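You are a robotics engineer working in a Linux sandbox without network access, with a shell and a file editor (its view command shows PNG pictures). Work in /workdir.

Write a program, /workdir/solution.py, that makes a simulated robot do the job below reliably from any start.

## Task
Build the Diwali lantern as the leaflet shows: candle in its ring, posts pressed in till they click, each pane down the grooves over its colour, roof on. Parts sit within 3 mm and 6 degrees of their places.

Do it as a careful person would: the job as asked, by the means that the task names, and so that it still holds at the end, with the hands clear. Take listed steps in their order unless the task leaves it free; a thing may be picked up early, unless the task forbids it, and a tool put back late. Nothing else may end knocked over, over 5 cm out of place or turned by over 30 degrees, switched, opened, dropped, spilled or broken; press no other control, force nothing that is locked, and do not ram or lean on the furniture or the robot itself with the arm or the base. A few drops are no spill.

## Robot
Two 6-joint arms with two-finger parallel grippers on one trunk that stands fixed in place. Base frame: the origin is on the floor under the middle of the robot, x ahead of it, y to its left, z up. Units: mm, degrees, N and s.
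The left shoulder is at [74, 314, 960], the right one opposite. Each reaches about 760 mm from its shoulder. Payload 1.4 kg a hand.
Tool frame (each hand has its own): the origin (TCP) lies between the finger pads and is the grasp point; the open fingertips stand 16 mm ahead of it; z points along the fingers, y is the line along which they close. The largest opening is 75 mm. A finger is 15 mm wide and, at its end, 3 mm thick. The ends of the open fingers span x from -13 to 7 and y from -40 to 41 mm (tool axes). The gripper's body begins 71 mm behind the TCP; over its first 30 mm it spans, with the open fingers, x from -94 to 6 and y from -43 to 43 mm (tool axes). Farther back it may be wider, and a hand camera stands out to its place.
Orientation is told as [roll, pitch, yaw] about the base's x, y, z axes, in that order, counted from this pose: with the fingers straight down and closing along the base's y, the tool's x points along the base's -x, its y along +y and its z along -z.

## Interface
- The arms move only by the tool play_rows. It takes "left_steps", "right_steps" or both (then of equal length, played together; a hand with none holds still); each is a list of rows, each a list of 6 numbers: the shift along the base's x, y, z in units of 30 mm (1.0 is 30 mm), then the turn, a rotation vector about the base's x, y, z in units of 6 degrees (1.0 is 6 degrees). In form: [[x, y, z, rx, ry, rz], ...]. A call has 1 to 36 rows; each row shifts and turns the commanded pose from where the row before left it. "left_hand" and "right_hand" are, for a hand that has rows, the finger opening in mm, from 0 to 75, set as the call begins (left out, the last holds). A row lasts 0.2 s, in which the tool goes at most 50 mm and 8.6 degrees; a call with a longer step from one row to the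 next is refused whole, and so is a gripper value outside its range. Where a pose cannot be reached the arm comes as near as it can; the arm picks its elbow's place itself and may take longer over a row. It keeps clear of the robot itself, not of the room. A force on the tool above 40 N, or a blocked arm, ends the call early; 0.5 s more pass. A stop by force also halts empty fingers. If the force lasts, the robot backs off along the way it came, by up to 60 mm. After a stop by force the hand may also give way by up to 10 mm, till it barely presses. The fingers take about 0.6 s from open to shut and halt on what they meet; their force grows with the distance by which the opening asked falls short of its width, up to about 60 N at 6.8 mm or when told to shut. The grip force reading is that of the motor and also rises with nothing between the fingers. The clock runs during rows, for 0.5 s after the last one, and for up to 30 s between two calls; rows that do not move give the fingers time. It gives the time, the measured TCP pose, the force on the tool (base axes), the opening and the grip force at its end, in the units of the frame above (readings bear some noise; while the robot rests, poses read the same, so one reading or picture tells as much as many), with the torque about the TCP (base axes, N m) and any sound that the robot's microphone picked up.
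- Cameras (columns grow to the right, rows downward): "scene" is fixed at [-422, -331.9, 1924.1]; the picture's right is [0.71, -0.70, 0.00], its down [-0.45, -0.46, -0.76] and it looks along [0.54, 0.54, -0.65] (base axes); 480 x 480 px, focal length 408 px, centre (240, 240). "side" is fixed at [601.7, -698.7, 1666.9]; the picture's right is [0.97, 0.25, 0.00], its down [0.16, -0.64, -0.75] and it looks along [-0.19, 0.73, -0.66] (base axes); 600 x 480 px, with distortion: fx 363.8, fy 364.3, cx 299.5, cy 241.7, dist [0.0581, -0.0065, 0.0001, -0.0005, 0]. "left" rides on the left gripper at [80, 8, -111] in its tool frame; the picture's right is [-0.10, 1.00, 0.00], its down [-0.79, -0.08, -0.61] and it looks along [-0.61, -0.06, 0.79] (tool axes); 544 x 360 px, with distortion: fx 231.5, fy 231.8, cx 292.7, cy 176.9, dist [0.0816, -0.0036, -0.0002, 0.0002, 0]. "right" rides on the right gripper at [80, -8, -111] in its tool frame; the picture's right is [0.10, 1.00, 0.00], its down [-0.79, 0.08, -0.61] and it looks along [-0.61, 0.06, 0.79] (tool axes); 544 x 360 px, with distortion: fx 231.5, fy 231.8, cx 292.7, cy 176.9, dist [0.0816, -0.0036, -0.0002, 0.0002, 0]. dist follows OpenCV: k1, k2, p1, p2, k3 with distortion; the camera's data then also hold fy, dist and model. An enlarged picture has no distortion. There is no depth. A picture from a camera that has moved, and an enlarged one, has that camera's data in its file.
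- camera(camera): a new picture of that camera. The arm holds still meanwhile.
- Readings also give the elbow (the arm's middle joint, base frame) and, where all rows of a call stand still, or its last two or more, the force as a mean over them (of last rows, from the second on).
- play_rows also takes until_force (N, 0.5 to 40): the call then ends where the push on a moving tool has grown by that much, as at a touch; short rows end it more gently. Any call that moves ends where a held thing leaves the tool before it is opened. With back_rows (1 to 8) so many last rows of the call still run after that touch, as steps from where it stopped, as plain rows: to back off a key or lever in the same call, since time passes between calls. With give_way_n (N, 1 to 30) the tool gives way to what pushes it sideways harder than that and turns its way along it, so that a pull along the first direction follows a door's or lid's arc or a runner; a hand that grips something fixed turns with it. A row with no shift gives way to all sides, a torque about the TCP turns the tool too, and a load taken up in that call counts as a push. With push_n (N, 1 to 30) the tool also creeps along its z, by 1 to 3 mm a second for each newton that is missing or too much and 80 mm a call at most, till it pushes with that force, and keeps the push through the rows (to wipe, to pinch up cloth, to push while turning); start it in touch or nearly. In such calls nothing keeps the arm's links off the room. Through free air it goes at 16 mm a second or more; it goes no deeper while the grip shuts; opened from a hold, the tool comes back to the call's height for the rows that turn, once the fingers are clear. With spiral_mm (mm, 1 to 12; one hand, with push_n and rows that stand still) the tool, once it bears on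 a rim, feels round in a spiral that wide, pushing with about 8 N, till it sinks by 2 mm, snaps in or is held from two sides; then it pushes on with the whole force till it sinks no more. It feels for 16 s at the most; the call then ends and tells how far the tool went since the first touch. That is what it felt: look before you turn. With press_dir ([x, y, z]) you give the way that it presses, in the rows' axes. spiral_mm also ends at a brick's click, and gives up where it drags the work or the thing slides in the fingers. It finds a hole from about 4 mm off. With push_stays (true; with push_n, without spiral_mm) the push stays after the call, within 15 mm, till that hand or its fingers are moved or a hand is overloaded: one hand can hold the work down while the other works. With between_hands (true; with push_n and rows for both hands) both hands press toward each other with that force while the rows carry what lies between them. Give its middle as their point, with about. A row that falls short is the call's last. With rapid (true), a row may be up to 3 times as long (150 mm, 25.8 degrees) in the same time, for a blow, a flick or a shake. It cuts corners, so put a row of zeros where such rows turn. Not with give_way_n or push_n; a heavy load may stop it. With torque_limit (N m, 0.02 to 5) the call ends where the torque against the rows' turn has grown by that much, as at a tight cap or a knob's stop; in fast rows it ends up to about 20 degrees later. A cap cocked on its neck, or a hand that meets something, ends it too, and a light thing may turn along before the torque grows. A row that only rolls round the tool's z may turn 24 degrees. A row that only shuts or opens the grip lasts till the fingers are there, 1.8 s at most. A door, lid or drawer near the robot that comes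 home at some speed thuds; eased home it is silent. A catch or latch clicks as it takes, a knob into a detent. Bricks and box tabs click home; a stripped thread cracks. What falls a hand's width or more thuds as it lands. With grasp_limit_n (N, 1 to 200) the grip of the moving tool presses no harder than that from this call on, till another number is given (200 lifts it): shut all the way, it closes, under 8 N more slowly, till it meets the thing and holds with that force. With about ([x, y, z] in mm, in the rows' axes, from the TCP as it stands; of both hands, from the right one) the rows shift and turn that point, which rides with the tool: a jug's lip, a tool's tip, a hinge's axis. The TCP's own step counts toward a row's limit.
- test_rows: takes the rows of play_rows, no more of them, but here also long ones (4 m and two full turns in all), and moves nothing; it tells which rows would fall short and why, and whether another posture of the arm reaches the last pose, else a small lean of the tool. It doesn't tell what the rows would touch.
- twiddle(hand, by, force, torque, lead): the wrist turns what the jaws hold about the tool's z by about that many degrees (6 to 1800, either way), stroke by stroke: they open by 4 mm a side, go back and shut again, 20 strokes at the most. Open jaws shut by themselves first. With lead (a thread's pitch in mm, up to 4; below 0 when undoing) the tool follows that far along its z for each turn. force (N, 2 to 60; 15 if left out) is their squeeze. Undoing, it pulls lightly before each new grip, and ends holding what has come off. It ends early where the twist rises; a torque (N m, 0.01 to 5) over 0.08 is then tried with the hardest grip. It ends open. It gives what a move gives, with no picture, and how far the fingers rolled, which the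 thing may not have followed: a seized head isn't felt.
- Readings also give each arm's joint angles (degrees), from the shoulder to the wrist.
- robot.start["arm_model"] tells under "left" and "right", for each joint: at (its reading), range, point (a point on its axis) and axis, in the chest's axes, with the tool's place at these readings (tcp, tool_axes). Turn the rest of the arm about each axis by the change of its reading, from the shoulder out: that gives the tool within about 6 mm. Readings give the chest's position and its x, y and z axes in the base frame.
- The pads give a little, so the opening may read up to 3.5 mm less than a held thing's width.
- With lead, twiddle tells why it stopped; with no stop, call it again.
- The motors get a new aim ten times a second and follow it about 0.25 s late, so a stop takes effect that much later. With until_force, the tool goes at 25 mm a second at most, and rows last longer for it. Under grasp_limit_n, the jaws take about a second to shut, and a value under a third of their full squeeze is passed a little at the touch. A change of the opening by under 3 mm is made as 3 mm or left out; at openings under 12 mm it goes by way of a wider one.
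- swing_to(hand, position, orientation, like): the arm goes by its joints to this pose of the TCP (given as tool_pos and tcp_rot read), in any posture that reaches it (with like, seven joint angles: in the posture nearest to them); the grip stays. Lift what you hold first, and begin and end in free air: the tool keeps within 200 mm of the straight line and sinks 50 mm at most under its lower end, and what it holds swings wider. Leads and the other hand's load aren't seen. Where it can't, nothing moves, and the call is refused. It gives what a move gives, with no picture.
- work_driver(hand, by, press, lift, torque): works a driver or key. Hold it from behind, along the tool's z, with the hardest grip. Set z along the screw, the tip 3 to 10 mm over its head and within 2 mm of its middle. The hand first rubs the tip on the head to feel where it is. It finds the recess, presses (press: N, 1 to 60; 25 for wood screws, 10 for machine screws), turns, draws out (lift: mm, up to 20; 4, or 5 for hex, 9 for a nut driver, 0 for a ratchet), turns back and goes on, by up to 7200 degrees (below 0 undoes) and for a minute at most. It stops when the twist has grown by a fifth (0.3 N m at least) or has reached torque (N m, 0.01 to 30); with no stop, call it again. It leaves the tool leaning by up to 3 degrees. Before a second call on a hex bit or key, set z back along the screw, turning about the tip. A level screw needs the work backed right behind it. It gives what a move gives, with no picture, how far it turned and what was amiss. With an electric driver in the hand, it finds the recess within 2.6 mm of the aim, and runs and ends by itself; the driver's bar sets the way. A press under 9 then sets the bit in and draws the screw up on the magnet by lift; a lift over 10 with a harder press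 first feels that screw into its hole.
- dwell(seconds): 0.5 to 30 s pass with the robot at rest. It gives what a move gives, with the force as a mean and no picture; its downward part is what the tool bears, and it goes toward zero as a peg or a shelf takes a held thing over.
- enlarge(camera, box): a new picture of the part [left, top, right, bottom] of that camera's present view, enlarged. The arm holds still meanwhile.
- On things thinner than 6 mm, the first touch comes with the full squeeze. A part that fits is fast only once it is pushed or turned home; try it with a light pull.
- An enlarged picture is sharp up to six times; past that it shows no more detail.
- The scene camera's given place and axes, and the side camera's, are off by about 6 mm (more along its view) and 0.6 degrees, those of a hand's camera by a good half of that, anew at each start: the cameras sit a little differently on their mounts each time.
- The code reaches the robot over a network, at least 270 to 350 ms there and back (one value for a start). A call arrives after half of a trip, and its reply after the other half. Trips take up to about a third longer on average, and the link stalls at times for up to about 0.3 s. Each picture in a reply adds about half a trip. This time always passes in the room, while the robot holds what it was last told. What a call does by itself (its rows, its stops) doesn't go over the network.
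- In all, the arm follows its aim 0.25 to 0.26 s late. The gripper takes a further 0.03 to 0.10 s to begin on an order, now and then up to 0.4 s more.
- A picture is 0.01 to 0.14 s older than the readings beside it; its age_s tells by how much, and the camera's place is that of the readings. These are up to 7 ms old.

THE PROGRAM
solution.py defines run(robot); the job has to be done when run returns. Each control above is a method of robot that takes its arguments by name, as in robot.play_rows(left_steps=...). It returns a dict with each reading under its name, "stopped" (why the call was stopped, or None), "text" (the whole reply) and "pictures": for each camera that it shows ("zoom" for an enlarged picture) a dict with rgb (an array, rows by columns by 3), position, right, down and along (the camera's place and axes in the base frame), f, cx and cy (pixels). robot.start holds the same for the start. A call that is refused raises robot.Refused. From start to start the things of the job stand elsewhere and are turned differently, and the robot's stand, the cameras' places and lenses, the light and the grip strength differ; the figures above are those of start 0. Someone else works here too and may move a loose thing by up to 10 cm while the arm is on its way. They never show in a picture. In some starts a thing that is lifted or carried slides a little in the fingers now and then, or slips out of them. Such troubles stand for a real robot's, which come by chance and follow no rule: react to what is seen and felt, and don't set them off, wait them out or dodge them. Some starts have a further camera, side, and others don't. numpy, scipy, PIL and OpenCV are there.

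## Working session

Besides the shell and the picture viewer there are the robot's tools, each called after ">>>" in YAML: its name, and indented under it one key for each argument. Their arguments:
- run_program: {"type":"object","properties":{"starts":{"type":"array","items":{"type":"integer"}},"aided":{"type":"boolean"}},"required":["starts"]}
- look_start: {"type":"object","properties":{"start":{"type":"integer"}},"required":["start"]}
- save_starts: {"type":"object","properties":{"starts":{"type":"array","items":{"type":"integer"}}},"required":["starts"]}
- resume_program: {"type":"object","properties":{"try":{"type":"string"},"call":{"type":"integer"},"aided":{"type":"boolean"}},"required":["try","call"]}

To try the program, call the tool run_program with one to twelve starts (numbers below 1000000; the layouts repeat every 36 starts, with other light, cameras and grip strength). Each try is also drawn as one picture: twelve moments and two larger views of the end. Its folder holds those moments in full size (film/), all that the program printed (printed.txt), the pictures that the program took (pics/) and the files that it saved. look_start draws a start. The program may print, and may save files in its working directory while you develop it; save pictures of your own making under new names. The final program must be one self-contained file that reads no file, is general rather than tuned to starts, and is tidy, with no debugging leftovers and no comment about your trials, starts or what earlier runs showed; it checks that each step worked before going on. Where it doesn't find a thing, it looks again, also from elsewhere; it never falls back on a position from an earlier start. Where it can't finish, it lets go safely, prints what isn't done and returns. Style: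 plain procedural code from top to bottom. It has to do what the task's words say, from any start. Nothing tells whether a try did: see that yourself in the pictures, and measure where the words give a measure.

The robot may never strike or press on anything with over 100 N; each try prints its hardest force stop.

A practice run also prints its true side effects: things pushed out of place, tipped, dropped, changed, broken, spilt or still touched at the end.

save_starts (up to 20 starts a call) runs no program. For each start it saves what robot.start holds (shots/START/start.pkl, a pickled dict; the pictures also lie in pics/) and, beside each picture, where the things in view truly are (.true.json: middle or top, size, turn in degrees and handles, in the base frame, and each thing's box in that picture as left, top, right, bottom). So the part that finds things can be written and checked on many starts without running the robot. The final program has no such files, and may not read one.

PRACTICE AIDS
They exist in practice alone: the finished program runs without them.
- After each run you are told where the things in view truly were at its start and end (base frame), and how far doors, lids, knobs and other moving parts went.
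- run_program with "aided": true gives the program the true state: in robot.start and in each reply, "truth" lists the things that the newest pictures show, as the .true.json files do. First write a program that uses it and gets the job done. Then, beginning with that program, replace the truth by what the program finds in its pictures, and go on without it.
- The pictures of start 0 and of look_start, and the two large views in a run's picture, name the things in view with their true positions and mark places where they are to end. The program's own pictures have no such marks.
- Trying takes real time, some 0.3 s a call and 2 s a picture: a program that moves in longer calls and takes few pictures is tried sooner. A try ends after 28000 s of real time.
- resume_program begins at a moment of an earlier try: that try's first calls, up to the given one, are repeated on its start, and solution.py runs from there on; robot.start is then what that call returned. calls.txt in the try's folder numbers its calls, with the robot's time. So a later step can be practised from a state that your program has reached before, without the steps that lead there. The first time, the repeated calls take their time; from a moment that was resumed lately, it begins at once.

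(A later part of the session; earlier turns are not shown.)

```bash
cd /workdir && cat src/h_handle.py src/g_plan.py
```

```text
# ---------------------------------------------------------------- seeing the parts

class Trouble(Exception):
    """A step did not work. A second argument names a part that is not where it was thought to be."""


def note_pose(part, T):
    """Notes where a part is; all that is built on the base goes with it."""
    part["pose"] = T
    for other in PARTS if part["kind"] == "base" else ():
        if other["seat"] is not None:
            other["pose"] = level(T) @ other["seat"]


def occluders(*but):
    return [(KINDS[p["kind"]]["model"], p["pose"]) for p in PARTS if p["pose"] is not None and not any(p is b for b in but)]


def extent(part, high=200):
    """Points that span the part up to a height of its own."""
    points = KINDS[part["kind"]]["model"]["samples"][:, :3]
    return apply(part["pose"], points[points[:, 2] < high])


def check_standing(robot, hand, part, span=11, spin=4):
    """Measures a standing part in a close picture; says whether it is there."""
    name, kind = part["kind"], KINDS[part["kind"]]
    view = look(robot, hand, extent(part), 20)
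    others = occluders(part) + ([(FIXTURES[name], part["pose"])] if name in FIXTURES else [])
    trust, lean = [5, 5, 2, 0.7 + kind["lean"], 0.7 + kind["lean"], 3], kind["lean"]
    T, share, _ = fit([view], kind["model"], part["pose"], trust, [span, span, 3, 0, 0, spin * (name != "candle")], span / 9, others=others)
    T, share, _ = fit([view], kind["model"], T, trust, [3, 2, 2, lean * (name == "roof"), lean, 0], 1.0, T @ shift(0, 0, kind["grip"]), others)
    dbg("standing", name, view["id"], part["pose"], T, share)  #DBG
    if share > 0.45:
        note_pose(part, T)
        part["colour"] = colour_at([view], apply(T, PANE_FACE)) if name == "pane" else None
    return share > 0.45


def check_held(robot, hand, part, view=None):
    """Measures how the part sits in the fingers. Returns the covariance, in the part's axes."""
    part["pose"] = tool(hand) @ inv(part["grip"])
    view = view or look(robot, hand, extent(part), 20)
    model, pads = KINDS[part["kind"]]["model"], standing(*apply(tool(hand), KINDS[part["kind"]]["pad"]), yaw_of(tool(hand) @ DOWN))
    fits = []
    guesses = [(0, [2, 1, 4, 0, 2, 0], 1.0)] + [(slide, [8, 1, 8, 0, 12, 0], 1.6) for slide in (0, -13, -26, 13)] + [(0, [5, 2, 12, 6, 8, 10], 2.4)]
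    for slide, spans, step in guesses:
        T = fit([view], model, part["pose"] @ shift(0, 0, slide), [3, 1.5, 3, 2, 3, 2], spans, step, pads)[0]
        fits.append(fit([view], model, T, [3, 3, 3, 2, 2, 3], None, 0.8))
        dbg("held", part["kind"], view["id"], part["pose"], *fits[-1][:2])  #DBG
        if fits[-1][1] > 0.62:
            break
    T, share, spread = max(fits, key=lambda result: result[1])
    if share < 0.45:
        raise Trouble("the %s is not seen in the fingers" % part["kind"])
    part["pose"], part["grip"] = T, inv(T) @ tool(hand)
    return spread


def frame_parts():
    return [p for p in PARTS if p["seat"] is not None and p["kind"] in ("base", "post")]


def find_frame(view, about):
    """Where the view shows the base with its posts, and the covariance in the axes given; None if it does not."""
    model, others = combine([(KINDS[p["kind"]]["model"], p["seat"]) for p in frame_parts()]), occluders(*frame_parts())
    B = part_of("base")["pose"]
    B = fit([view], model, B, [8, 8, 4, 0.6, 0.6, 1], [16, 16, 0, 0, 0, 0], 1.6, ray_frame(view, B[:3, 3]), others)[0]
    B, share, spread = fit([view], model, B, [3, 3, 3, 0.6, 0.6, 1], [3, 3, 3, 0, 0, 2], 1.2, about, others)
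    dbg("frame", view["id"], part_of("base")["pose"], B, share)  #DBG
    return (B, spread) if share > 0.42 else None


def measure(robot, hand, part, seat):
    """Where the held part is, seen from its seat: both hands' cameras measure it against the lantern."""
    base = part_of("base")
    part["pose"] = tool(hand) @ inv(part["grip"])
    near = look(robot, hand, np.vstack([extent(part), apply(part["pose"], ring(50, -15, 8))]), 6)
    far = look(robot, OTHER[hand], np.vstack([extent(p) for p in frame_parts()] + [extent(part, 60)]), 6)
    spread, P = check_held(robot, hand, part, near), part["pose"]
    near_frame, far_frame = find_frame(near, P), find_frame(far, P)
    if near_frame is None and far_frame is None:
        raise Trouble("the base is not where it was", base)
    B, doubt = near_frame or (base["pose"], np.diag([3, 3, 3, 0.6, 0.6, 1]) ** 2)
    results = [(near, B, P, spread + doubt)]
    if far_frame:
        far["pose"] = B @ inv(far_frame[0]) @ far["pose"]
        others = [(model, B @ inv(base["pose"]) @ T) for model, T in occluders(part)]
        T, share, spread = fit([far], KINDS[part["kind"]]["model"], P, [3, 3, 3, 1, 1, 1], [7, 7, 5, 0, 0, 0], 1.2, others=others)
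        results.append((far, B, T, far_frame[1] + (spread if share > 0.4 else 100 * np.eye(6))))
    information, total = np.zeros((6, 6)), np.zeros(6)
    for view, B, T, spread in results:
        ray = np.r_[apply(inv(T), view["pose"][:3, 3]), 0, 0, 0] * 0.003
        weight = inv(spread + np.outer(ray, ray) + np.diag([0.08] * 3 + [0.15] * 3) ** 2)
        information, total = information + weight, total + weight @ difference(np.eye(4), inv(B @ seat) @ T)
        dbg("measure", part["kind"], view["id"], T, B, difference(np.eye(4), inv(B @ seat) @ T), np.sqrt(np.diag(inv(weight))))  #DBG
    x = np.linalg.solve(information, total)
    note_pose(base, P @ inv(pose_of(x)) @ inv(seat))
    dbg("fused", part["kind"], x, np.sqrt(np.diag(inv(information))))  #DBG
    return x


def check_seated(robot, hands, part, seat):
    """How far a part is off its seat, by the first of these hands' cameras that shows it there; None if none does."""
    base, model = part_of("base"), KINDS[part["kind"]]["model"]
    for hand in hands:
        part["pose"] = base["pose"] @ seat
        view = look(robot, hand, np.vstack([extent(p) for p in frame_parts() + [part]]), 6)
        found = find_frame(view, base["pose"])
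        view["pose"] = base["pose"] @ inv(found[0]) @ view["pose"] if found else view["pose"]
        for spans, step in (([0, 0, 3, 0, 0, 0], 1.0), ([4, 4, 48 if part["kind"] == "pane" else 12, 5, 5, 0], 2.0)) if found else ():
            T, share, _ = fit([view], model, part["pose"], [1.5, 1.5, 5, 1.5, 1.5, 2], spans, step, others=occluders(part))
            dbg("seated", part["kind"], view["id"], T, found[0], share, 1, difference(np.eye(4), inv(part["pose"]) @ T))  #DBG
            if share > 0.45:
                part["pose"] = T
                return difference(np.eye(4), inv(base["pose"] @ seat) @ T)
    return None


# ---------------------------------------------------------------- handling

def checked(stopped):
    if stopped:
        raise Trouble("a move was cut short: " + stopped)


def safe_height():
    return columns_of(standing_parts())[:, 2].max() + 50


def parking(hand):
    return shift(290, 430 * HANDS[hand], 1000) @ pointing(25 * HANDS[hand], 10)


def make_room(robot, hand, poses):
    """Parks the other hand if it is empty and in the way."""
    other = OTHER[hand]
    if ARMS[other]["load"] is None and min(hands_apart(tool(other), T) for T in poses) < 76:
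        move(robot, other, [raised(other, tool(other), safe_height()), parking(other)])


def travel(robot, hand, T, opening=75):
    """Takes the empty hand to a pose by way of a height that clears the parts."""
    poses = [raised(hand, P, safe_height()) for P in (tool(hand), T)] + [T]
    make_room(robot, hand, between(hand, poses[0], poses[1], 40) + [T])
    poses = [P for P, last in zip(poses, [tool(hand)] + poses) if norm(difference(last, P)) > 2]
    return move(robot, hand, poses or [T], **{hand + "_hand": opening})


def holds(hand, part):
    return abs(ARMS[hand]["width"] - KINDS[part["kind"]]["width"] + 1) < 3.5


def grasp(robot, hand, part, pose):
    """Shuts the fingers on a part at this pose, which centres it between them. Says whether they hold it."""
    set_fingers(robot, hand, 0, grasp_limit_n=KINDS[part["kind"]]["force"])
    if holds(hand, part):
        grip = inv(pose) @ tool(hand)
        part["grip"] = grip @ shift(0, apply(inv(grip), (0, 0, grip[2, 3]))[1], 0)
        ARMS[hand]["load"] = part
    return holds(hand, part)


def take(robot, hand, part, tilt, spin):
    """Looks at the part from just above it, comes down round it and grips it."""
    name, kind, colour = part["kind"], KINDS[part["kind"]], part["colour"]
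    grip = grip_on(name, tilt, spin)
    drop = max(c[2] for c in kind["columns"]) - kind["grip"] + 24
    for _ in range(3):
        before = upright(part)
        checked(travel(robot, hand, shift(0, 0, drop) @ before @ grip, kind["opening"]))
        steady_at(robot, hand, shift(0, 0, drop) @ before @ grip)
        if not check_standing(robot, hand, part):
            raise Trouble("the %s is not where it was" % name, part)
        if norm(difference(before, upright(part))[:2]) < 7:
            break
    if part["colour"] != colour:
        raise Trouble("the pane has another colour than it seemed to")
    checked(land(robot, hand, upright(part) @ grip, drop - 8, free=name != "base"))
    if not grasp(robot, hand, part, upright(part)):
        let_go(robot, hand, part)
        raise Trouble("the fingers missed the " + name, part)
    part["home"], part["fallen"] = part["pose"], False


def let_go(robot, hand, part):
    """Takes the strain off the arm, opens the fingers and rises clear."""
    glide(robot, hand, [ARMS[hand]["q"]] * 2)
    set_fingers(robot, hand, KINDS[part["kind"]]["opening"])
    ARMS[hand]["load"] = None
    top = apply(part["pose"], (0, 0, max(c[2] for c in KINDS[part["kind"]]["columns"])))[2]
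    move(robot, hand, [shift(0, 0, np.clip(top + 25 - tool(hand)[2, 3], 25, 60)) @ tool(hand)], 12)


def pick_up(robot, part, seat):
    """Takes a part in the way that suits its seat and lifts it clear of the others."""
    room, hand, tilt, spin = plan_carry(part, part_of("base")["pose"] @ seat)
    dbg("plan", part["kind"], room, hand, tilt, spin)  #DBG
    if room < -15:
        raise Trouble("no hand can carry the %s to its place" % part["kind"])
    take(robot, hand, part, tilt, spin)
    way = way_out(hand, part["kind"], upright(part), part["grip"], (0, 35), columns_of(standing_parts()))[0]
    checked(move(robot, hand, way[1:2], 12))
    checked(move(robot, hand, way[2:]))
    check_held(robot, hand, part)


def line_up(robot, hand, part, seat):
    """Brings the held part to hover right over its seat. Returns the tool's pose that would seat it."""
    kind = KINDS[part["kind"]]
    place = part_of("base")["pose"] @ seat
    for attempt in range(8):
        checked(land(robot, hand, place @ shift(0, 0, kind["hover"]) @ part["grip"], 8))
        x = measure(robot, hand, part, seat)
        place = part["pose"] @ inv(pose_of(x))
        if norm(x[:2] / kind["play"]) < 1 + 0.15 * attempt and abs(x[2] - kind["hover"]) < 6.5 and norm(x[3:5]) < 1.2 and abs(x[5]) < 2:
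            return place @ part["grip"]
    raise Trouble("the %s would not line up" % part["kind"])


def above(hand, goal):
    return tool(hand)[2, 3] - goal[2, 3]


def enter(robot, hand, part, seat):
    """Lowers the held part into its seat; where it meets a rim, feels for the way in or starts anew, a little aside."""
    name, kind = part["kind"], KINDS[part["kind"]]
    for attempt in range(4):
        aside, angle = np.clip(0.4 * part["misses"] - 0.4, 0, 1.2), 2.4 * part["misses"]
        goal = line_up(robot, hand, part, seat @ standing(aside * np.cos(angle), aside * np.sin(angle), 0, 2 * aside * np.sin(angle)))
        checked(sink(robot, hand, above(hand, goal) - kind["entry"]))
        dbg("entry", name, above(hand, goal) - kind["entry"], difference(goal, tool(hand)))  #DBG
        if 5 <= above(hand, goal) - kind["entry"] < 12 and (name == "candle" or name != "pane" and attempt):
            if not play(robot, hand, [ARMS[hand]["command"]] * 3, push_n=4, spiral_mm=4, press_dir=[0, 0, -1]):
                play(robot, hand, [shift(0, 0, -20) @ ARMS[hand]["command"]], 5, until_force=2)
            dbg("spiral", name, above(hand, goal) - kind["entry"], difference(goal, tool(hand)))  #DBG
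        if above(hand, goal) - kind["entry"] < 5:
            return goal
        part["misses"] += 1
        checked(move(robot, hand, [shift(0, 0, kind["hover"] + 4) @ goal], 8))
    raise Trouble("the %s would not go in" % name)


def clicked(hand):
    return "snap" in ARMS[hand]["heard"] or "click" in ARMS[hand]["heard"]


def press(robot, hand, goal, forces):
    """Pushes down to the goal ever harder, till something clicks."""
    for force in forces:
        if clicked(hand) or glide(robot, hand, [joints_for(hand, shift(0, 0, -above(hand, goal) - 1) @ tool(hand))] * 3, 3, push=force):
            return
        dbg("press", force, above(hand, goal), ARMS[hand]["heard"])  #DBG


def tamp(robot, hand, part, seat, forces):
    """Presses on the top of a part with the shut fingertips, till it is home."""
    top = shift(0, 0, KINDS[part["kind"]]["columns"][0][2])
    tips = [standing(*(part["pose"] @ top)[:3, 3], yaw_of(tool(hand) @ DOWN)) @ pointing(0, tilt) @ shift(-1, 0, -16) for tilt in range(0, 46, 5)]
    T = next((T for T in tips if slack(hand, shift(0, 0, 25) @ T, columns_of([])) > 8), tips[-1])
    checked(travel(robot, hand, shift(0, 0, 25) @ T, 0))
    for _ in range(2):
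        checked(land(robot, hand, shift(0, 0, 6) @ T, 8))
    press(robot, hand, shift(0, 0, (part_of("base")["pose"] @ seat)[2, 3] - part["pose"][2, 3]) @ T, forces)
    move(robot, hand, [shift(0, 0, 40) @ T], 10)
    set_fingers(robot, hand, 75)


def put_in(robot, hand, part, seat):
    """Carries the held part to its seat, puts it in and makes sure that it is home."""
    name, base, watcher = part["kind"], part_of("base"), OTHER[hand]
    columns, way = columns_of(standing_parts()), seat_way(name, part["grip"])
    seat = seat @ turn("z", best_turn(hand, name, base["pose"] @ seat, part["grip"], way, columns)[1])
    poses = way_out(hand, name, base["pose"] @ seat, part["grip"], way, columns)[0]
    travel(robot, watcher, plan_watch(watcher, apply(base["pose"] @ seat, (0, 0, KINDS[name]["hover"] - 8)), poses + [tool(hand)]))
    checked(move(robot, hand, poses[:0:-1]))
    check_held(robot, hand, part)
    ARMS[hand]["heard"] = ""
    goal = enter(robot, hand, part, seat)
    if name == "post":
        press(robot, hand, goal, (6, 12, 18, 24, 30))
    if name == "pane":
        checked(sink(robot, hand, above(hand, goal) - seat_way(name, part["grip"])[0], 8))
    part["pose"] = base["pose"] @ seat
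    let_go(robot, hand, part)
    for attempt in range(3):
        travel(robot, hand, raised(hand, tool(hand), safe_height()))
        x = check_seated(robot, (hand, watcher) if name == "pane" else (watcher, hand), part, seat)
        if x is None:
            raise Trouble("the %s is not seen in its place" % name, part)
        if norm(x[:2]) < 2.8 and x[2] < 3.2 and norm(x[3:5]) < 3 and (name != "post" or clicked(hand)):
            part["seat"], part["pose"] = seat, base["pose"] @ seat
            return
        if name not in ("post", "pane") or attempt == 2:
            raise Trouble("the %s is not home" % name)
        tamp(robot, hand, part, seat, (10, 18, 26, 32, 37) if name == "post" else (3, 6))


def move_base(robot, goal):
    """Carries the base by its ring, just off the board, to this pose."""
    base = part_of("base")
    start, columns, plans = base["pose"], columns_of(standing_parts(base)), []
    there = standing(*goal[:2, 3], start[2, 3], yaw_of(start) + wrap(yaw_of(goal) - yaw_of(start), 60))
    for hand, tilt, aside in itertools.product(HANDS, range(0, 36, 5), range(-90, 91, 15)):
        spin = bearing(hand, start[:3, 3]) + aside - yaw_of(start)
        poses = [P @ grip_on("base", tilt, spin) for P in (start, there)]
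        room = min(slack(hand, P, columns, 64) for P in poses[:1] + between(hand, *poses, 30))
        plans.append((min(room, 25) - 0.3 * abs(tilt - 5) - 0.02 * abs(aside), hand, tilt, spin))
    _, hand, tilt, spin = max(plans)
    dbg("plan", "base", max(plans), start, there)  #DBG
    take(robot, hand, base, tilt, spin)
    lifted = shift(0, 0, 14) @ tool(hand)
    for weight in (6, 8, 10, 12):
        checked(glide(robot, hand, [joints_for(hand, lifted)] * 3, 12, push=-weight))
        if above(hand, lifted) > -7:
            break
    checked(move(robot, hand, [shift(0, 0, 14) @ there @ base["grip"]], 10, push=-weight))
    checked(glide(robot, hand, [joints_for(hand, there @ base["grip"])] * 2, 6))
    note_pose(base, shift(0, 0, -above(hand, there @ base["grip"])) @ tool(hand) @ inv(base["grip"]))
    dbg("carried", base["pose"], weight)  #DBG
    let_go(robot, hand, base)
    if not check_standing(robot, hand, base):
        raise Trouble("the base is not where it was put", base)
    travel(robot, hand, parking(hand))


# ---------------------------------------------------------------- planning

# For each kind: upright columns (x, y, top, radius) that hold it, its lowest point, the angle at which it repeats and
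# how far it may lean; how high it is gripped and with which point of the pads, its width there, the opening and force
# to take it; the heights over its seat to measure at and to feel it enter, and how exactly it has to be lined up.
KINDS = {
    "base": dict(model=BASE, columns=[(0, 0, 8, 24), (0, 0, 0, 88)], foot=-14, repeat=15, lean=0,
                 grip=-1.5, pad=(1, 0, 16), width=47, opening=64, force=200),
    "candle": dict(model=CANDLE, columns=[(0, 0, 42, 19), (0, 0, 62, 5)], foot=0, repeat=15, lean=0,
                   grip=27, pad=(-2, 0, 4), width=38, opening=66, force=30, hover=19, entry=-1, play=(1.1, 1.1)),
    "post": dict(model=POST, columns=[(0, 0, 112, 10.6)], foot=-10, repeat=60, lean=0,
                 grip=78, pad=(-3, 0, 4), width=20, opening=46, force=200, hover=21, entry=2, play=(0.9, 0.9)),
    "pane": dict(model=PANE, columns=[(0, y, 108, 4) for y in range(-24, 25, 12)], foot=0, repeat=180, lean=3,
                 grip=82, pad=(-2, 0, 8), width=56.7, opening=75, force=25, hover=121, entry=99, play=(0.7, 1.3)),
    "roof": dict(model=ROOF, columns=[(0, 0, 74, 11), (0, 0, 33, 45), (0, 0, 16, 87)], foot=0, repeat=60, lean=5,
                 grip=58, pad=(-2, 0, 7), width=21.5, opening=55, force=200, hover=21, entry=-1, play=(1, 1))}
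FIXTURES = {"post": make_model([mirrored([(x, 30, z) for x in (-30, 30) for z in (-0.1, -14)])]),
            "pane": make_model([mirrored([(x, 35, z) for x in (-8, 8) for z in (0, 21)])])}
BODY = np.array([(80, 0, -111, 24), (45, 0, -112, 18), (-44, 0, -150, 45), (-44, 0, -215, 45)]
                + [(x, y, -90, 32) for x in (-18, -62) for y in (-22, 22)], float)
FINGERS = np.array([(x, y, z, r) for x, z, r in ((-3, 2, 16), (-20, -40, 30)) for y in (-40, 40)], float)
PARTS = []


def part_of(kind):
    return next(p for p in PARTS if p["kind"] == kind)


def upright(part):
    """The part's pose, set straight about the point where it is gripped."""
    to_grip = shift(0, 0, KINDS[part["kind"]]["grip"])
    return level(part["pose"] @ to_grip) @ inv(to_grip)


def placed_at(T, balls):
    balls = np.asarray(balls, float)
    return np.c_[apply(T, balls[:, :3]), balls[:, 3]]


def standing_parts(but=None):
    held = [arm["load"] for arm in ARMS.values()]
    return [p for p in PARTS if p["pose"] is not None and not any(p is other for other in held + [but])]


def columns_of(parts):
    return np.vstack([[(0, 0, 0, 1)]] + [placed_at(p["pose"], KINDS[p["kind"]]["columns"]) for p in parts])


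def clearance(balls, columns):
    aside = np.maximum(norm(balls[:, None, :2] - columns[:, :2], axis=2) - columns[:, 3], 0)
    return (np.hypot(aside, np.maximum(balls[:, None, 2] - columns[:, 2], 0)) - balls[:, 3:]).min()


@functools.cache
def hand_balls(opening):
    """Balls that fill the hand's body and the wedge in which its fingers move, but for their tips."""
    wedge = [(x, y * (opening / 2 + 1 + 3.4 * k), 14 - 14 * k, 2)
             for k in range(1, 6) for x in np.linspace(3 + 1.2 * k, -6 - 18 * k, 2 + k) for y in np.linspace(-1, 1, 5)]
    return np.vstack([BODY, wedge])


def slack(hand, T, columns, opening=75):
    """Roughly how many mm the hand keeps from the parts, the robot's own body and the end of its reach."""
    balls = placed_at(T, hand_balls(opening))
    x, y, z = balls[0, :3]
    return min(3 * margin(hand, T), clearance(balls, columns), max(x - 185, z - 897),
               np.hypot(x - 60, abs(y) - 300) - 94, T[0, 3] - 215)


def hands_apart(A, B):
    a, b = placed_at(A, np.vstack([BODY, FINGERS])), placed_at(B, np.vstack([BODY, FINGERS]))
    return (norm(a[:, None, :3] - b[:, :3], axis=2) - a[:, 3:] - b[:, 3]).min()


def grip_on(kind, tilt, heading=0):
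    """The tool's pose in the part's frame."""
    return shift(0, 0, KINDS[kind]["grip"]) @ pointing(heading, tilt) @ shift(*-np.array(KINDS[kind]["pad"], float))


def raised(hand, T, z):
    """The pose lifted to height z, and drawn in toward the arm as far as that needs."""
    T = shift(0, 0, max(z - T[2, 3], 0)) @ T
    inward = standing(0, 0, 0, bearing(hand, T[:3, 3]))[:3, 0] * -10
    for _ in range(9):
        if inverse(hand, T)[2] > -52:
            break
        T = shift(*inward) @ T
    return T


def way_out(hand, kind, pose, grip, way, columns):
    """The tool's poses from a part's place, straight up between two heights, to carrying height; and the slack on that way."""
    poses = [shift(0, 0, height) @ pose @ grip for height in way]
    poses.append(raised(hand, poses[1], columns[:, 2].max() + 25 + grip[2, 3] - KINDS[kind]["foot"]))
    room = min(slack(hand, P, columns, KINDS[kind]["opening"]) for P in poses)
    if room > -20 and norm(poses[2][:2, 3] - poses[1][:2, 3]) > 1:
        foot = [(x, y, KINDS[kind]["foot"] + r, r) for x, y, _, r in KINDS[kind]["columns"]]
        room = min(room, *[clearance(placed_at(P @ inv(grip), foot), columns) for P in between(hand, poses[1], poses[2], 20)])
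    return poses, room


def best_turn(hand, kind, pose, grip, way, columns):
    """The turn about its own axis that leaves a part looking the same and suits the arm best, as (slack, turn)."""
    ahead = yaw_of(pose @ grip @ DOWN) - bearing(hand, pose[:3, 3])
    return max((min(way_out(hand, kind, pose @ turn("z", a), grip, way, columns)[1], 15) - 0.01 * abs(wrap(ahead + a)), a)
               for a in range(0, 360, KINDS[kind]["repeat"]) if abs(wrap(ahead + a)) < 100)


def seat_way(kind, grip):
    """The heights over its seat at which a part is let go and from which it comes down. The fingers stay above a pane's posts."""
    release = 118 - apply(grip, FINGER_CORNERS)[:, 2].min() if kind == "pane" else 0
    return release, max(KINDS[kind]["hover"] + 20, 80)


def room_at(hand, kind, goal, grip, columns):
    """The slack with which this hand and grip can put a part in at its goal."""
    return best_turn(hand, kind, goal, grip, seat_way(kind, grip), columns)[0]


def plan_carry(part, goal):
    """The hand, tilt and turn that serve best both where the part stands and at its goal, as (slack, hand, tilt, turn)."""
    kind, columns, plans = part["kind"], columns_of(standing_parts(part)), []
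    for hand, tilt in itertools.product(HANDS, range(-5, 56, 5)):
        grip = grip_on(kind, tilt)
        here, spin = best_turn(hand, kind, upright(part), grip, (0, 35), columns)
        room = min(here, room_at(hand, kind, goal, grip, columns))
        plans.append((room - 0.3 * abs(tilt - 18) + 0.04 * HANDS[hand] * part["pose"][1, 3], room, hand, tilt, spin))
    return max(plans)[1:]


def plan_watch(hand, target, work):
    """A pose from which the idle hand sees the target well and keeps clear of the working hand's poses."""
    columns, parts, plans = columns_of(standing_parts()), standing_parts(), []
    across = yaw_of(work[-1] @ DOWN) + 90
    for heading, tilt, distance in itertools.product(np.arange(0, 121, 15) * -HANDS[hand], (15, 25, 35), (330, 390, 450, 510)):
        T = viewpoint(hand, target, heading, tilt, distance, aim=12)
        room = min(slack(hand, T, columns), T[2, 3] - columns[:, 2].max() - 45, 12)
        if room > -10:
            room = min(room, *[hands_apart(T, P) - 78 for P in work])
            plans.append((room - distance / 60 - abs(wrap(heading - across, 180)) / 15, T))
    plans = sorted(plans, key=lambda plan: -plan[0])[:12]
    spots = target + ring(9, 0, 6)

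    def merit(plan):
        eye = (plan[1] @ ARMS[hand]["mount"])[:3, 3]
        return plan[0] - 8 * np.any([hidden(KINDS[p["kind"]]["model"], p["pose"], eye, spots) for p in parts], 0).mean()

    return max(plans, key=merit)[1]
```

```bash
cd /workdir && cat src/a_geom.py src/b_arm.py src/d_models.py
```

```text
"""Builds the Diwali lantern: candle, six posts, six panes, roof.

Lengths are in mm and angles in degrees. A pose is a 4 x 4 matrix. Parts are measured by
fitting their edges to the hand cameras' pictures, always beside the place they go to.
"""
import functools
import itertools

import cv2
import numpy as np
from scipy.optimize import least_squares
from scipy.spatial import ConvexHull
from scipy.spatial.transform import Rotation
from scipy.special import ndtr

inv = np.linalg.inv
norm = np.linalg.norm


# ---------------------------------------------------------------- poses

def shift(x, y, z):
    T = np.eye(4)
    T[:3, 3] = x, y, z
    return T


def turn(axis, angle):
    i, j = {"x": (1, 2), "y": (2, 0), "z": (0, 1)}[axis]
    T = np.eye(4)
    T[i, i] = T[j, j] = np.cos(np.radians(angle))
    T[j, i] = np.sin(np.radians(angle))
    T[i, j] = -T[j, i]
    return T


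def pose_of(x):
    """Pose(s) from [shift, rotation vector]."""
    x = np.asarray(x, float)
    T = np.zeros(x.shape[:-1] + (4, 4))
    T[..., :3, :3] = Rotation.from_rotvec(x[..., 3:], degrees=True).as_matrix()
    T[..., :3, 3] = x[..., :3]
    T[..., 3, 3] = 1
    return T


def difference(A, B):
    """The shift and the turn, in base axes, that take pose A to pose B."""
    spin = Rotation.from_matrix(B[:3, :3] @ A[:3, :3].T).as_rotvec(degrees=True)
    return np.r_[B[:3, 3] - A[:3, 3], spin]


def apply(T, points):
    return np.asarray(points, float) @ T[:3, :3].T + T[:3, 3]


def yaw_of(T):
    return np.degrees(np.arctan2(T[1, 0], T[0, 0]))


def lean_of(T):
    return np.degrees(np.arccos(np.clip(T[2, 2], -1, 1)))


def standing(x, y, z, yaw=0):
    return shift(x, y, z) @ turn("z", yaw)


def level(T):
    return standing(*T[:3, 3], yaw_of(T))


def wrap(angle, period=360):
    return (angle + period / 2) % period - period / 2


# ---------------------------------------------------------------- arms

HANDS = {"left": 1, "right": -1}
OTHER = {"left": "right", "right": "left"}
DOWN = np.diag([-1.0, 1, -1, 1])
STIFFNESS = np.array([1.3, 1.3, 1.3, 0.24, 0.2, 0.2])       # N m per degree
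FRICTION = np.array([0.2, 0.55, 0.35, 0.25, 0.25, 0.25])    # degrees by which a moving joint trails
RUN_UP = np.array([1.1, 1.8, 1.6, 1.4, 1.4, 1.4])           # degrees that surely take up friction and play
ARMS = {}


def forward(hand, q):
    return (shift(60, 300 * HANDS[hand], 960) @ turn("z", q[0]) @ shift(20, 0, 0) @ turn("y", q[1])
            @ shift(0, 0, 264) @ turn("y", q[2]) @ shift(245, 0, 60) @ turn("y", q[3]) @ shift(74, 0, 0)
            @ turn("z", q[4]) @ turn("x", q[5]) @ shift(166.3, 0, -44) @ turn("y", 90))


def inverse(hand, T):
    """Heading, shoulder, elbow, wrist pitch, yaw and roll; out of reach, the arm comes out stretched."""
    wrist = apply(T, [-44, 0, -166.3]) - [60, 300 * HANDS[hand], 960]
    heading = np.degrees(np.arctan2(wrist[1], wrist[0]))
    M = turn("z", -heading) @ T @ turn("y", -90)
    pitch, yaw = np.degrees([np.arctan2(-M[2, 0], M[0, 0]), np.arcsin(np.clip(M[1, 0], -1, 1))])
    N = turn("z", -yaw) @ turn("y", -pitch) @ M
    x = np.hypot(wrist[0], wrist[1]) - 20 - 74 * np.cos(np.radians(pitch))
    z = wrist[2] + 74 * np.sin(np.radians(pitch))
    span = np.hypot(x, z)
    shoulder = np.arctan2(x, z) - np.arccos(np.clip((264 ** 2 + span ** 2 - 245 ** 2 - 60 ** 2) / (528 * span), -1, 1))
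    forearm = np.degrees(np.arctan2(264 * np.cos(shoulder) - z, x - 264 * np.sin(shoulder)) + np.arctan2(60, 245))
    shoulder = np.degrees(shoulder)
    return np.array([heading, shoulder, forearm - shoulder, pitch - forearm, yaw, np.degrees(np.arctan2(N[2, 1], N[1, 1]))])


def joints_for(hand, T):
    return inverse(hand, T) - ARMS[hand]["offset"]


def margin(hand, T):
    """How many degrees the joints keep from the ends of their usable ranges at this pose."""
    q = joints_for(hand, T)
    return min((inverse(hand, T)[2] + 62) / 2, (q[2] + 62) / 2, 50 - q[2], q[1] + 40, *([84, 80, 110] - abs(q[3:])))


def tool(hand):
    return forward(hand, ARMS[hand]["q"] + ARMS[hand]["offset"])


def pointing(heading, tilt):
    """Fingers down, turned to a heading and tilted out along it."""
    return turn("z", heading) @ turn("y", -tilt) @ DOWN


def bearing(hand, point):
    return np.degrees(np.arctan2(point[1] - 300 * HANDS[hand], point[0] - 60))


def pose_in(reply, hand):
    T = shift(*reply[hand + "_tool_pos"])
    T[:3, :3] = Rotation.from_euler("xyz", reply[hand + "_tcp_rot"], degrees=True).as_matrix()
    return T @ DOWN


def take_readings(reply):
    for hand, arm in ARMS.items():
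        arm["q"] = inverse(hand, pose_in(reply, hand))
        arm["width"] = reply[hand + "_grip_width"]


def wake(robot):
    for hand, side in HANDS.items():
        mount = shift(80.5, 7.9 * side, -110.6) @ turn("z", 90 + 5.6 * side) @ turn("x", -37.74)
        ARMS[hand] = {"command": pose_in(robot.start, hand), "offset": np.zeros(6), "bias": np.zeros(6),
                      "sense": np.zeros(6), "mount": mount, "white": np.ones(3), "load": None, "heard": ""}
    take_readings(robot.start)


def play(robot, hand, commands, stride=35, **options):
    """Sends the arm through these commanded poses. Returns why it stopped short, or None."""
    arm = ARMS[hand]
    rows, poses = [], [arm["command"]]
    for T in commands:
        start, move = poses[-1], difference(poses[-1], T)
        count = int(np.ceil(max(norm(move[:3]) / stride, norm(move[3:]) / 7, 1e-3)))
        for k in range(1, count + 1):
            rows.append((move / count / [30, 30, 30, 6, 6, 6]).tolist())
            poses.append(shift(*start[:3, 3]) @ pose_of(move * k / count) @ shift(*-start[:3, 3]) @ start)
    for k in range(0, len(rows), 36):
        reply = robot.play_rows(**{hand + "_steps": rows[k:k + 36]}, **options)
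        take_readings(reply)
        stopped = reply["stopped"] or ("out of reach" if "out of reach" in reply["text"] else None)
        arm["command"] = pose_in(reply, hand) if stopped else poses[min(k + 36, len(rows))]
        arm["heard"] += "".join(line for line in reply["text"].splitlines() if line.startswith("heard"))
        dbg("play", hand, reply)  #DBG
        if stopped:
            return stopped
    return None


def glide(robot, hand, path, stride=35, push=0, steady=False, **options):
    """Follows a path of joint angles, leading each joint by its friction; push is a downward force.

    If steady, the joints start out with just the lead that they have now."""
    arm = ARMS[hand]
    last, commands = arm["q"], []
    bias = inverse(hand, arm["command"]) - last - arm["sense"] * FRICTION if steady else arm["bias"]
    for q in path:
        arm["sense"] = np.where(abs(q - last) > 0.15, np.sign(q - last), arm["sense"])
        last = np.where(abs(q - last) > 0.15, q, last)
        lead = bias + arm["sense"] * FRICTION
        if push:
            rise = [forward(hand, q + d)[2, 3] - forward(hand, q)[2, 3] for d in 0.01 * np.eye(6)]
            lead = lead - push * np.degrees(rise) / 10 / STIFFNESS
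        commands.append(forward(hand, q + lead))
    return play(robot, hand, commands, stride, **options)


def between(hand, A, B, stride):
    """Poses on the way from A to B, which runs round the arm's foot as far as their bearings differ."""
    foot = shift(60, 300 * HANDS[hand], 0)
    a, b = bearing(hand, A[:3, 3]), bearing(hand, B[:3, 3])
    whole = difference(A, B)
    count = int(np.ceil(max(norm(whole[:3]) / stride, norm(whole[3:]) / 6, 1e-3)))
    A, B = turn("z", -a) @ inv(foot) @ A, turn("z", -b) @ inv(foot) @ B
    move, at = difference(A, B), shift(*A[:3, 3])
    return [foot @ turn("z", a + (b - a) * s) @ at @ pose_of(move * s) @ inv(at) @ A for s in np.arange(1, count + 1) / count]


def move(robot, hand, poses, stride=30, **options):
    """Moves through these poses, with a short halt at each corner."""
    path, last = [], tool(hand)
    for T in poses:
        path += path[-1:] + [joints_for(hand, P) for P in between(hand, last, T, stride)]
        last = T
    return glide(robot, hand, path, 45, **options)


def swing(robot, hand, T):
    """Goes to a pose by turning each joint evenly."""
    return glide(robot, hand, np.linspace(ARMS[hand]["q"], joints_for(hand, T), 13)[1:], 40)


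def land(robot, hand, T, drop=12, free=True, **options):
    """Comes straight down on T by drop, after a run-up that moves each joint the same way every time.

    In free air, what the arm misses by teaches it how far to lead its joints."""
    arm = ARMS[hand]
    goal = joints_for(hand, T)
    fall = goal - joints_for(hand, shift(0, 0, drop) @ T)
    still = abs(fall) < np.minimum(1.0, 12 / drop)
    fall[still] = 0
    top = goal - fall * (1 + 10 / drop) - still * RUN_UP
    count = int(np.ceil(drop / 7))
    path = [top, top, (top + goal - fall) / 2] + [goal - fall * (1 - k / count) for k in range(count + 1)] + [goal]
    stopped = glide(robot, hand, path, 25, **options)
    dbg("land", hand, drop, free, difference(T, tool(hand)), arm["q"] - goal, arm["bias"].copy(), still * 1, goal, fall)  #DBG
    miss = difference(T, tool(hand))
    if stopped or not free:
        return stopped
    if miss[2] < 9:
        aside = joints_for(hand, shift(0, 0, miss[2]) @ T) - arm["q"]
        arm["bias"] += np.clip(0.45 * aside + 0.15 * (goal - arm["q"]), -0.5, 0.5)
    return "the hand met something" if miss[2] > 9 or norm(miss[:2]) > 11 else None


def steady_at(robot, hand, T):
    """Lands on a pose in free air till the arm comes to rest right there."""
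    for _ in range(5):
        if norm(difference(T, tool(hand))[:2]) < 4:
            return
        land(robot, hand, T, 8)


def sink(robot, hand, depth, stride=5):
    """Goes on straight down from where a landing has come to rest."""
    depths = np.linspace(0, depth, int(np.ceil(depth / stride)) + 1)[1:]
    return glide(robot, hand, [joints_for(hand, shift(0, 0, -d) @ tool(hand)) for d in depths], 25, steady=True)


def set_fingers(robot, hand, opening, **options):
    play(robot, hand, [ARMS[hand]["command"]] * 5, **{hand + "_hand": opening}, **options)


# ---------------------------------------------------------------- the kit

def ring(radius, z, count, start=0.0):
    a = np.radians(start + np.arange(count) * 360 / count)
    return np.c_[radius * np.cos(a), radius * np.sin(a), np.full(count, z)]


def around(points):
    """Six copies, 60 degrees apart."""
    return [apply(turn("z", 60 * k), points) for k in range(6)]


def mirrored(points):
    return np.array([(x, s * y, z) for x, y, z in points for s in (1, -1)], float)


def base_model():
    """Origin in the middle of the top face; side k faces 60 k degrees."""
    marks = [np.array([(a, -20.3, 0.8), (b, -20.3, 0.8), (b, 20.3, 0.8), (a, 20.3, 0.8)]) for a, b in ((40.3, 57.95), (63.3, 73.9))]
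    flat = around(marks[0]) + around(marks[1]) + around(ring(5.93, 0, 6, 30) + SOCKETS[0]) + [ring(23.5, 8, 24), ring(21, 8, 24)]
    return make_model([np.vstack([ring(87.7, 0, 6, 30), ring(87.7, -13.6, 6, 30)])], [(m, (0, 0, 1)) for m in flat], 1.6)


def post_model():
    """Origin where the peg meets the body; grooves face 30, 90, ... degrees."""
    section = [(10.57, 0)] + [apply(turn("z", -30), (r, 1.89, 0))[:2] for r in (5.88, 10.03)]
    rib = mirrored([(x, y, z) for x, y in section for z in (0, 106.8)] + [(10, 2.04, 112), (6.5, 0.3, 112)])
    core = np.vstack([ring(6.79, z, 6) for z in (0, 112)])
    peg = np.vstack([ring(5.7, 0, 6, 30), ring(5.7, -8.5, 6, 30), ring(4.3, -10, 6, 30)])
    return make_model([core, peg] + around(rib))


def pane_model():
    """Origin in the middle of the lower edge; the faces look along x."""
    sheet = mirrored([(x, y, z) for x in (-1.7, 1.7) for y, z in ((25.4, 0), (28.1, 2.7), (28.1, 104.3), (25.4, 107))])
    petal = np.array([(0, 0.133, 0), (0, 0.575, 0.154), (0, 1, 0), (0, 0.575, -0.154)])
    flowers = [(apply(turn("x", 45 * k), petal) * size + (1.7 * face, 0, z), (face, 0, 0))
               for size, z in ((10.5, 20.75), (20.27, 53.15), (10.5, 85.55)) for k in range(8) for face in (1, -1)]
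    return combine([(make_model([sheet], spacing=0.9), np.eye(4)), (make_model(prints=flowers, spacing=6), np.eye(4))])


def roof_model():
    """Origin in the middle of the lower rim; sides face as the base's do."""
    cover = np.vstack([ring(86.6, 0, 6, 30), ring(86.6, 12.1, 6, 30), ring(13.9, 40.2, 6, 30)])
    skirt = np.vstack([ring(11, 40.2, 24), ring(6, 47, 24)])
    knob = np.vstack([ring(10.9, 52.1, 24), ring(10.9, 65.7, 24), ring(3.1, 74, 24)])
    return make_model([cover, skirt, knob])


def candle_model():
    """Origin in the middle of the foot."""
    shoulder = [ring(16.85 + 2.3 * np.cos(a), 38.7 + 2.3 * np.sin(a), 32) for a in np.linspace(0, np.pi / 2, 6)]
    flame = np.vstack([ring(2.5, 44, 24), ring(4.6, 48.3, 24), ring(0.45, 62, 24)])
    return make_model([np.vstack([ring(19.15, 0, 32)] + shoulder), flame], [(ring(15.07, 41, 24), (0, 0, 1))])


SOCKETS = ring(70, 0, 6, 30)
BASE, POST, PANE, ROOF, CANDLE = base_model(), post_model(), pane_model(), roof_model(), candle_model()
FINGER_CORNERS = np.array([(4.3, 0, 16), (4.3, 3.05, 16), (-7.1, 0, 15.6), (-7.1, 3.05, 15.6),
                           (11, 0, -57), (11, 11.25, -57), (-63.4, 0, -57), (-63.4, 3.05, -57)])
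FINGER = make_model([np.vstack([FINGER_CORNERS[:4], list(itertools.product((11, -98), (0, 20), (-55, -70)))])])
PALM = make_model([mirrored([(x, 50, z) for x in (-94, 14) for z in (-60, -170)])])
FLIP = np.diag([1.0, -1, 1, 1])


def gripper(hand):
    """The hand's solids, with their poses in the tool frame."""
    half = shift(0, ARMS[hand]["width"] / 2, 0)
    return [(FINGER, half), (FINGER, FLIP @ half), (PALM, np.eye(4))]


def look(robot, hand, points=None, pad=8):
    """An undistorted picture from the hand's camera, zoomed in on these points if any are given."""
    arm = ARMS[hand]
    pose = tool(hand) @ arm["mount"]
    box = np.array([0, 0, 544, 360.0])
    if points is not None:
        c = apply(inv(pose), points)
        ray = c[:, :2] / np.maximum(c[:, 2:], 20)
        uv = np.clip(ray * (1 + 0.08 * (ray ** 2).sum(1)[:, None]) * 231.5 + (292.7, 176.9), 0, box[2:])
        half = box[2:] / 2 * np.clip(((np.ptp(uv, axis=0) + 2 * pad) / box[2:]).max(), 1 / 6, 1)
        middle = np.clip((uv.min(0) + uv.max(0)) / 2, half, box[2:] - half)
        box = np.r_[middle - half, middle + half]
    picture = robot.enlarge(camera=hand, box=box.round().astype(int).tolist())["pictures"]["zoom"]
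    view = {"rgb": np.asarray(picture["rgb"], np.uint8), "pose": pose, "f": picture["f"], "q": arm["q"].copy(), "white": arm["white"],
            "centre": np.array([picture["cx"], picture["cy"]]),
            "hand": [(model, inv(pose) @ tool(h) @ T) for h in (hand, OTHER[hand]) for model, T in gripper(h)]}
    add_edges(view)
    dbg("look", hand, view)  #DBG
    return view


def viewpoint(hand, target, heading, tilt, distance, roll=0, aim=21):
    """The tool pose from which the camera sees the target at this distance, aim degrees clear of the fingertips."""
    T = turn("z", heading) @ turn("x", roll) @ pointing(0, tilt)
    return shift(*(target - apply(T @ ARMS[hand]["mount"] @ turn("x", aim), (0, 0, distance)))) @ T
```

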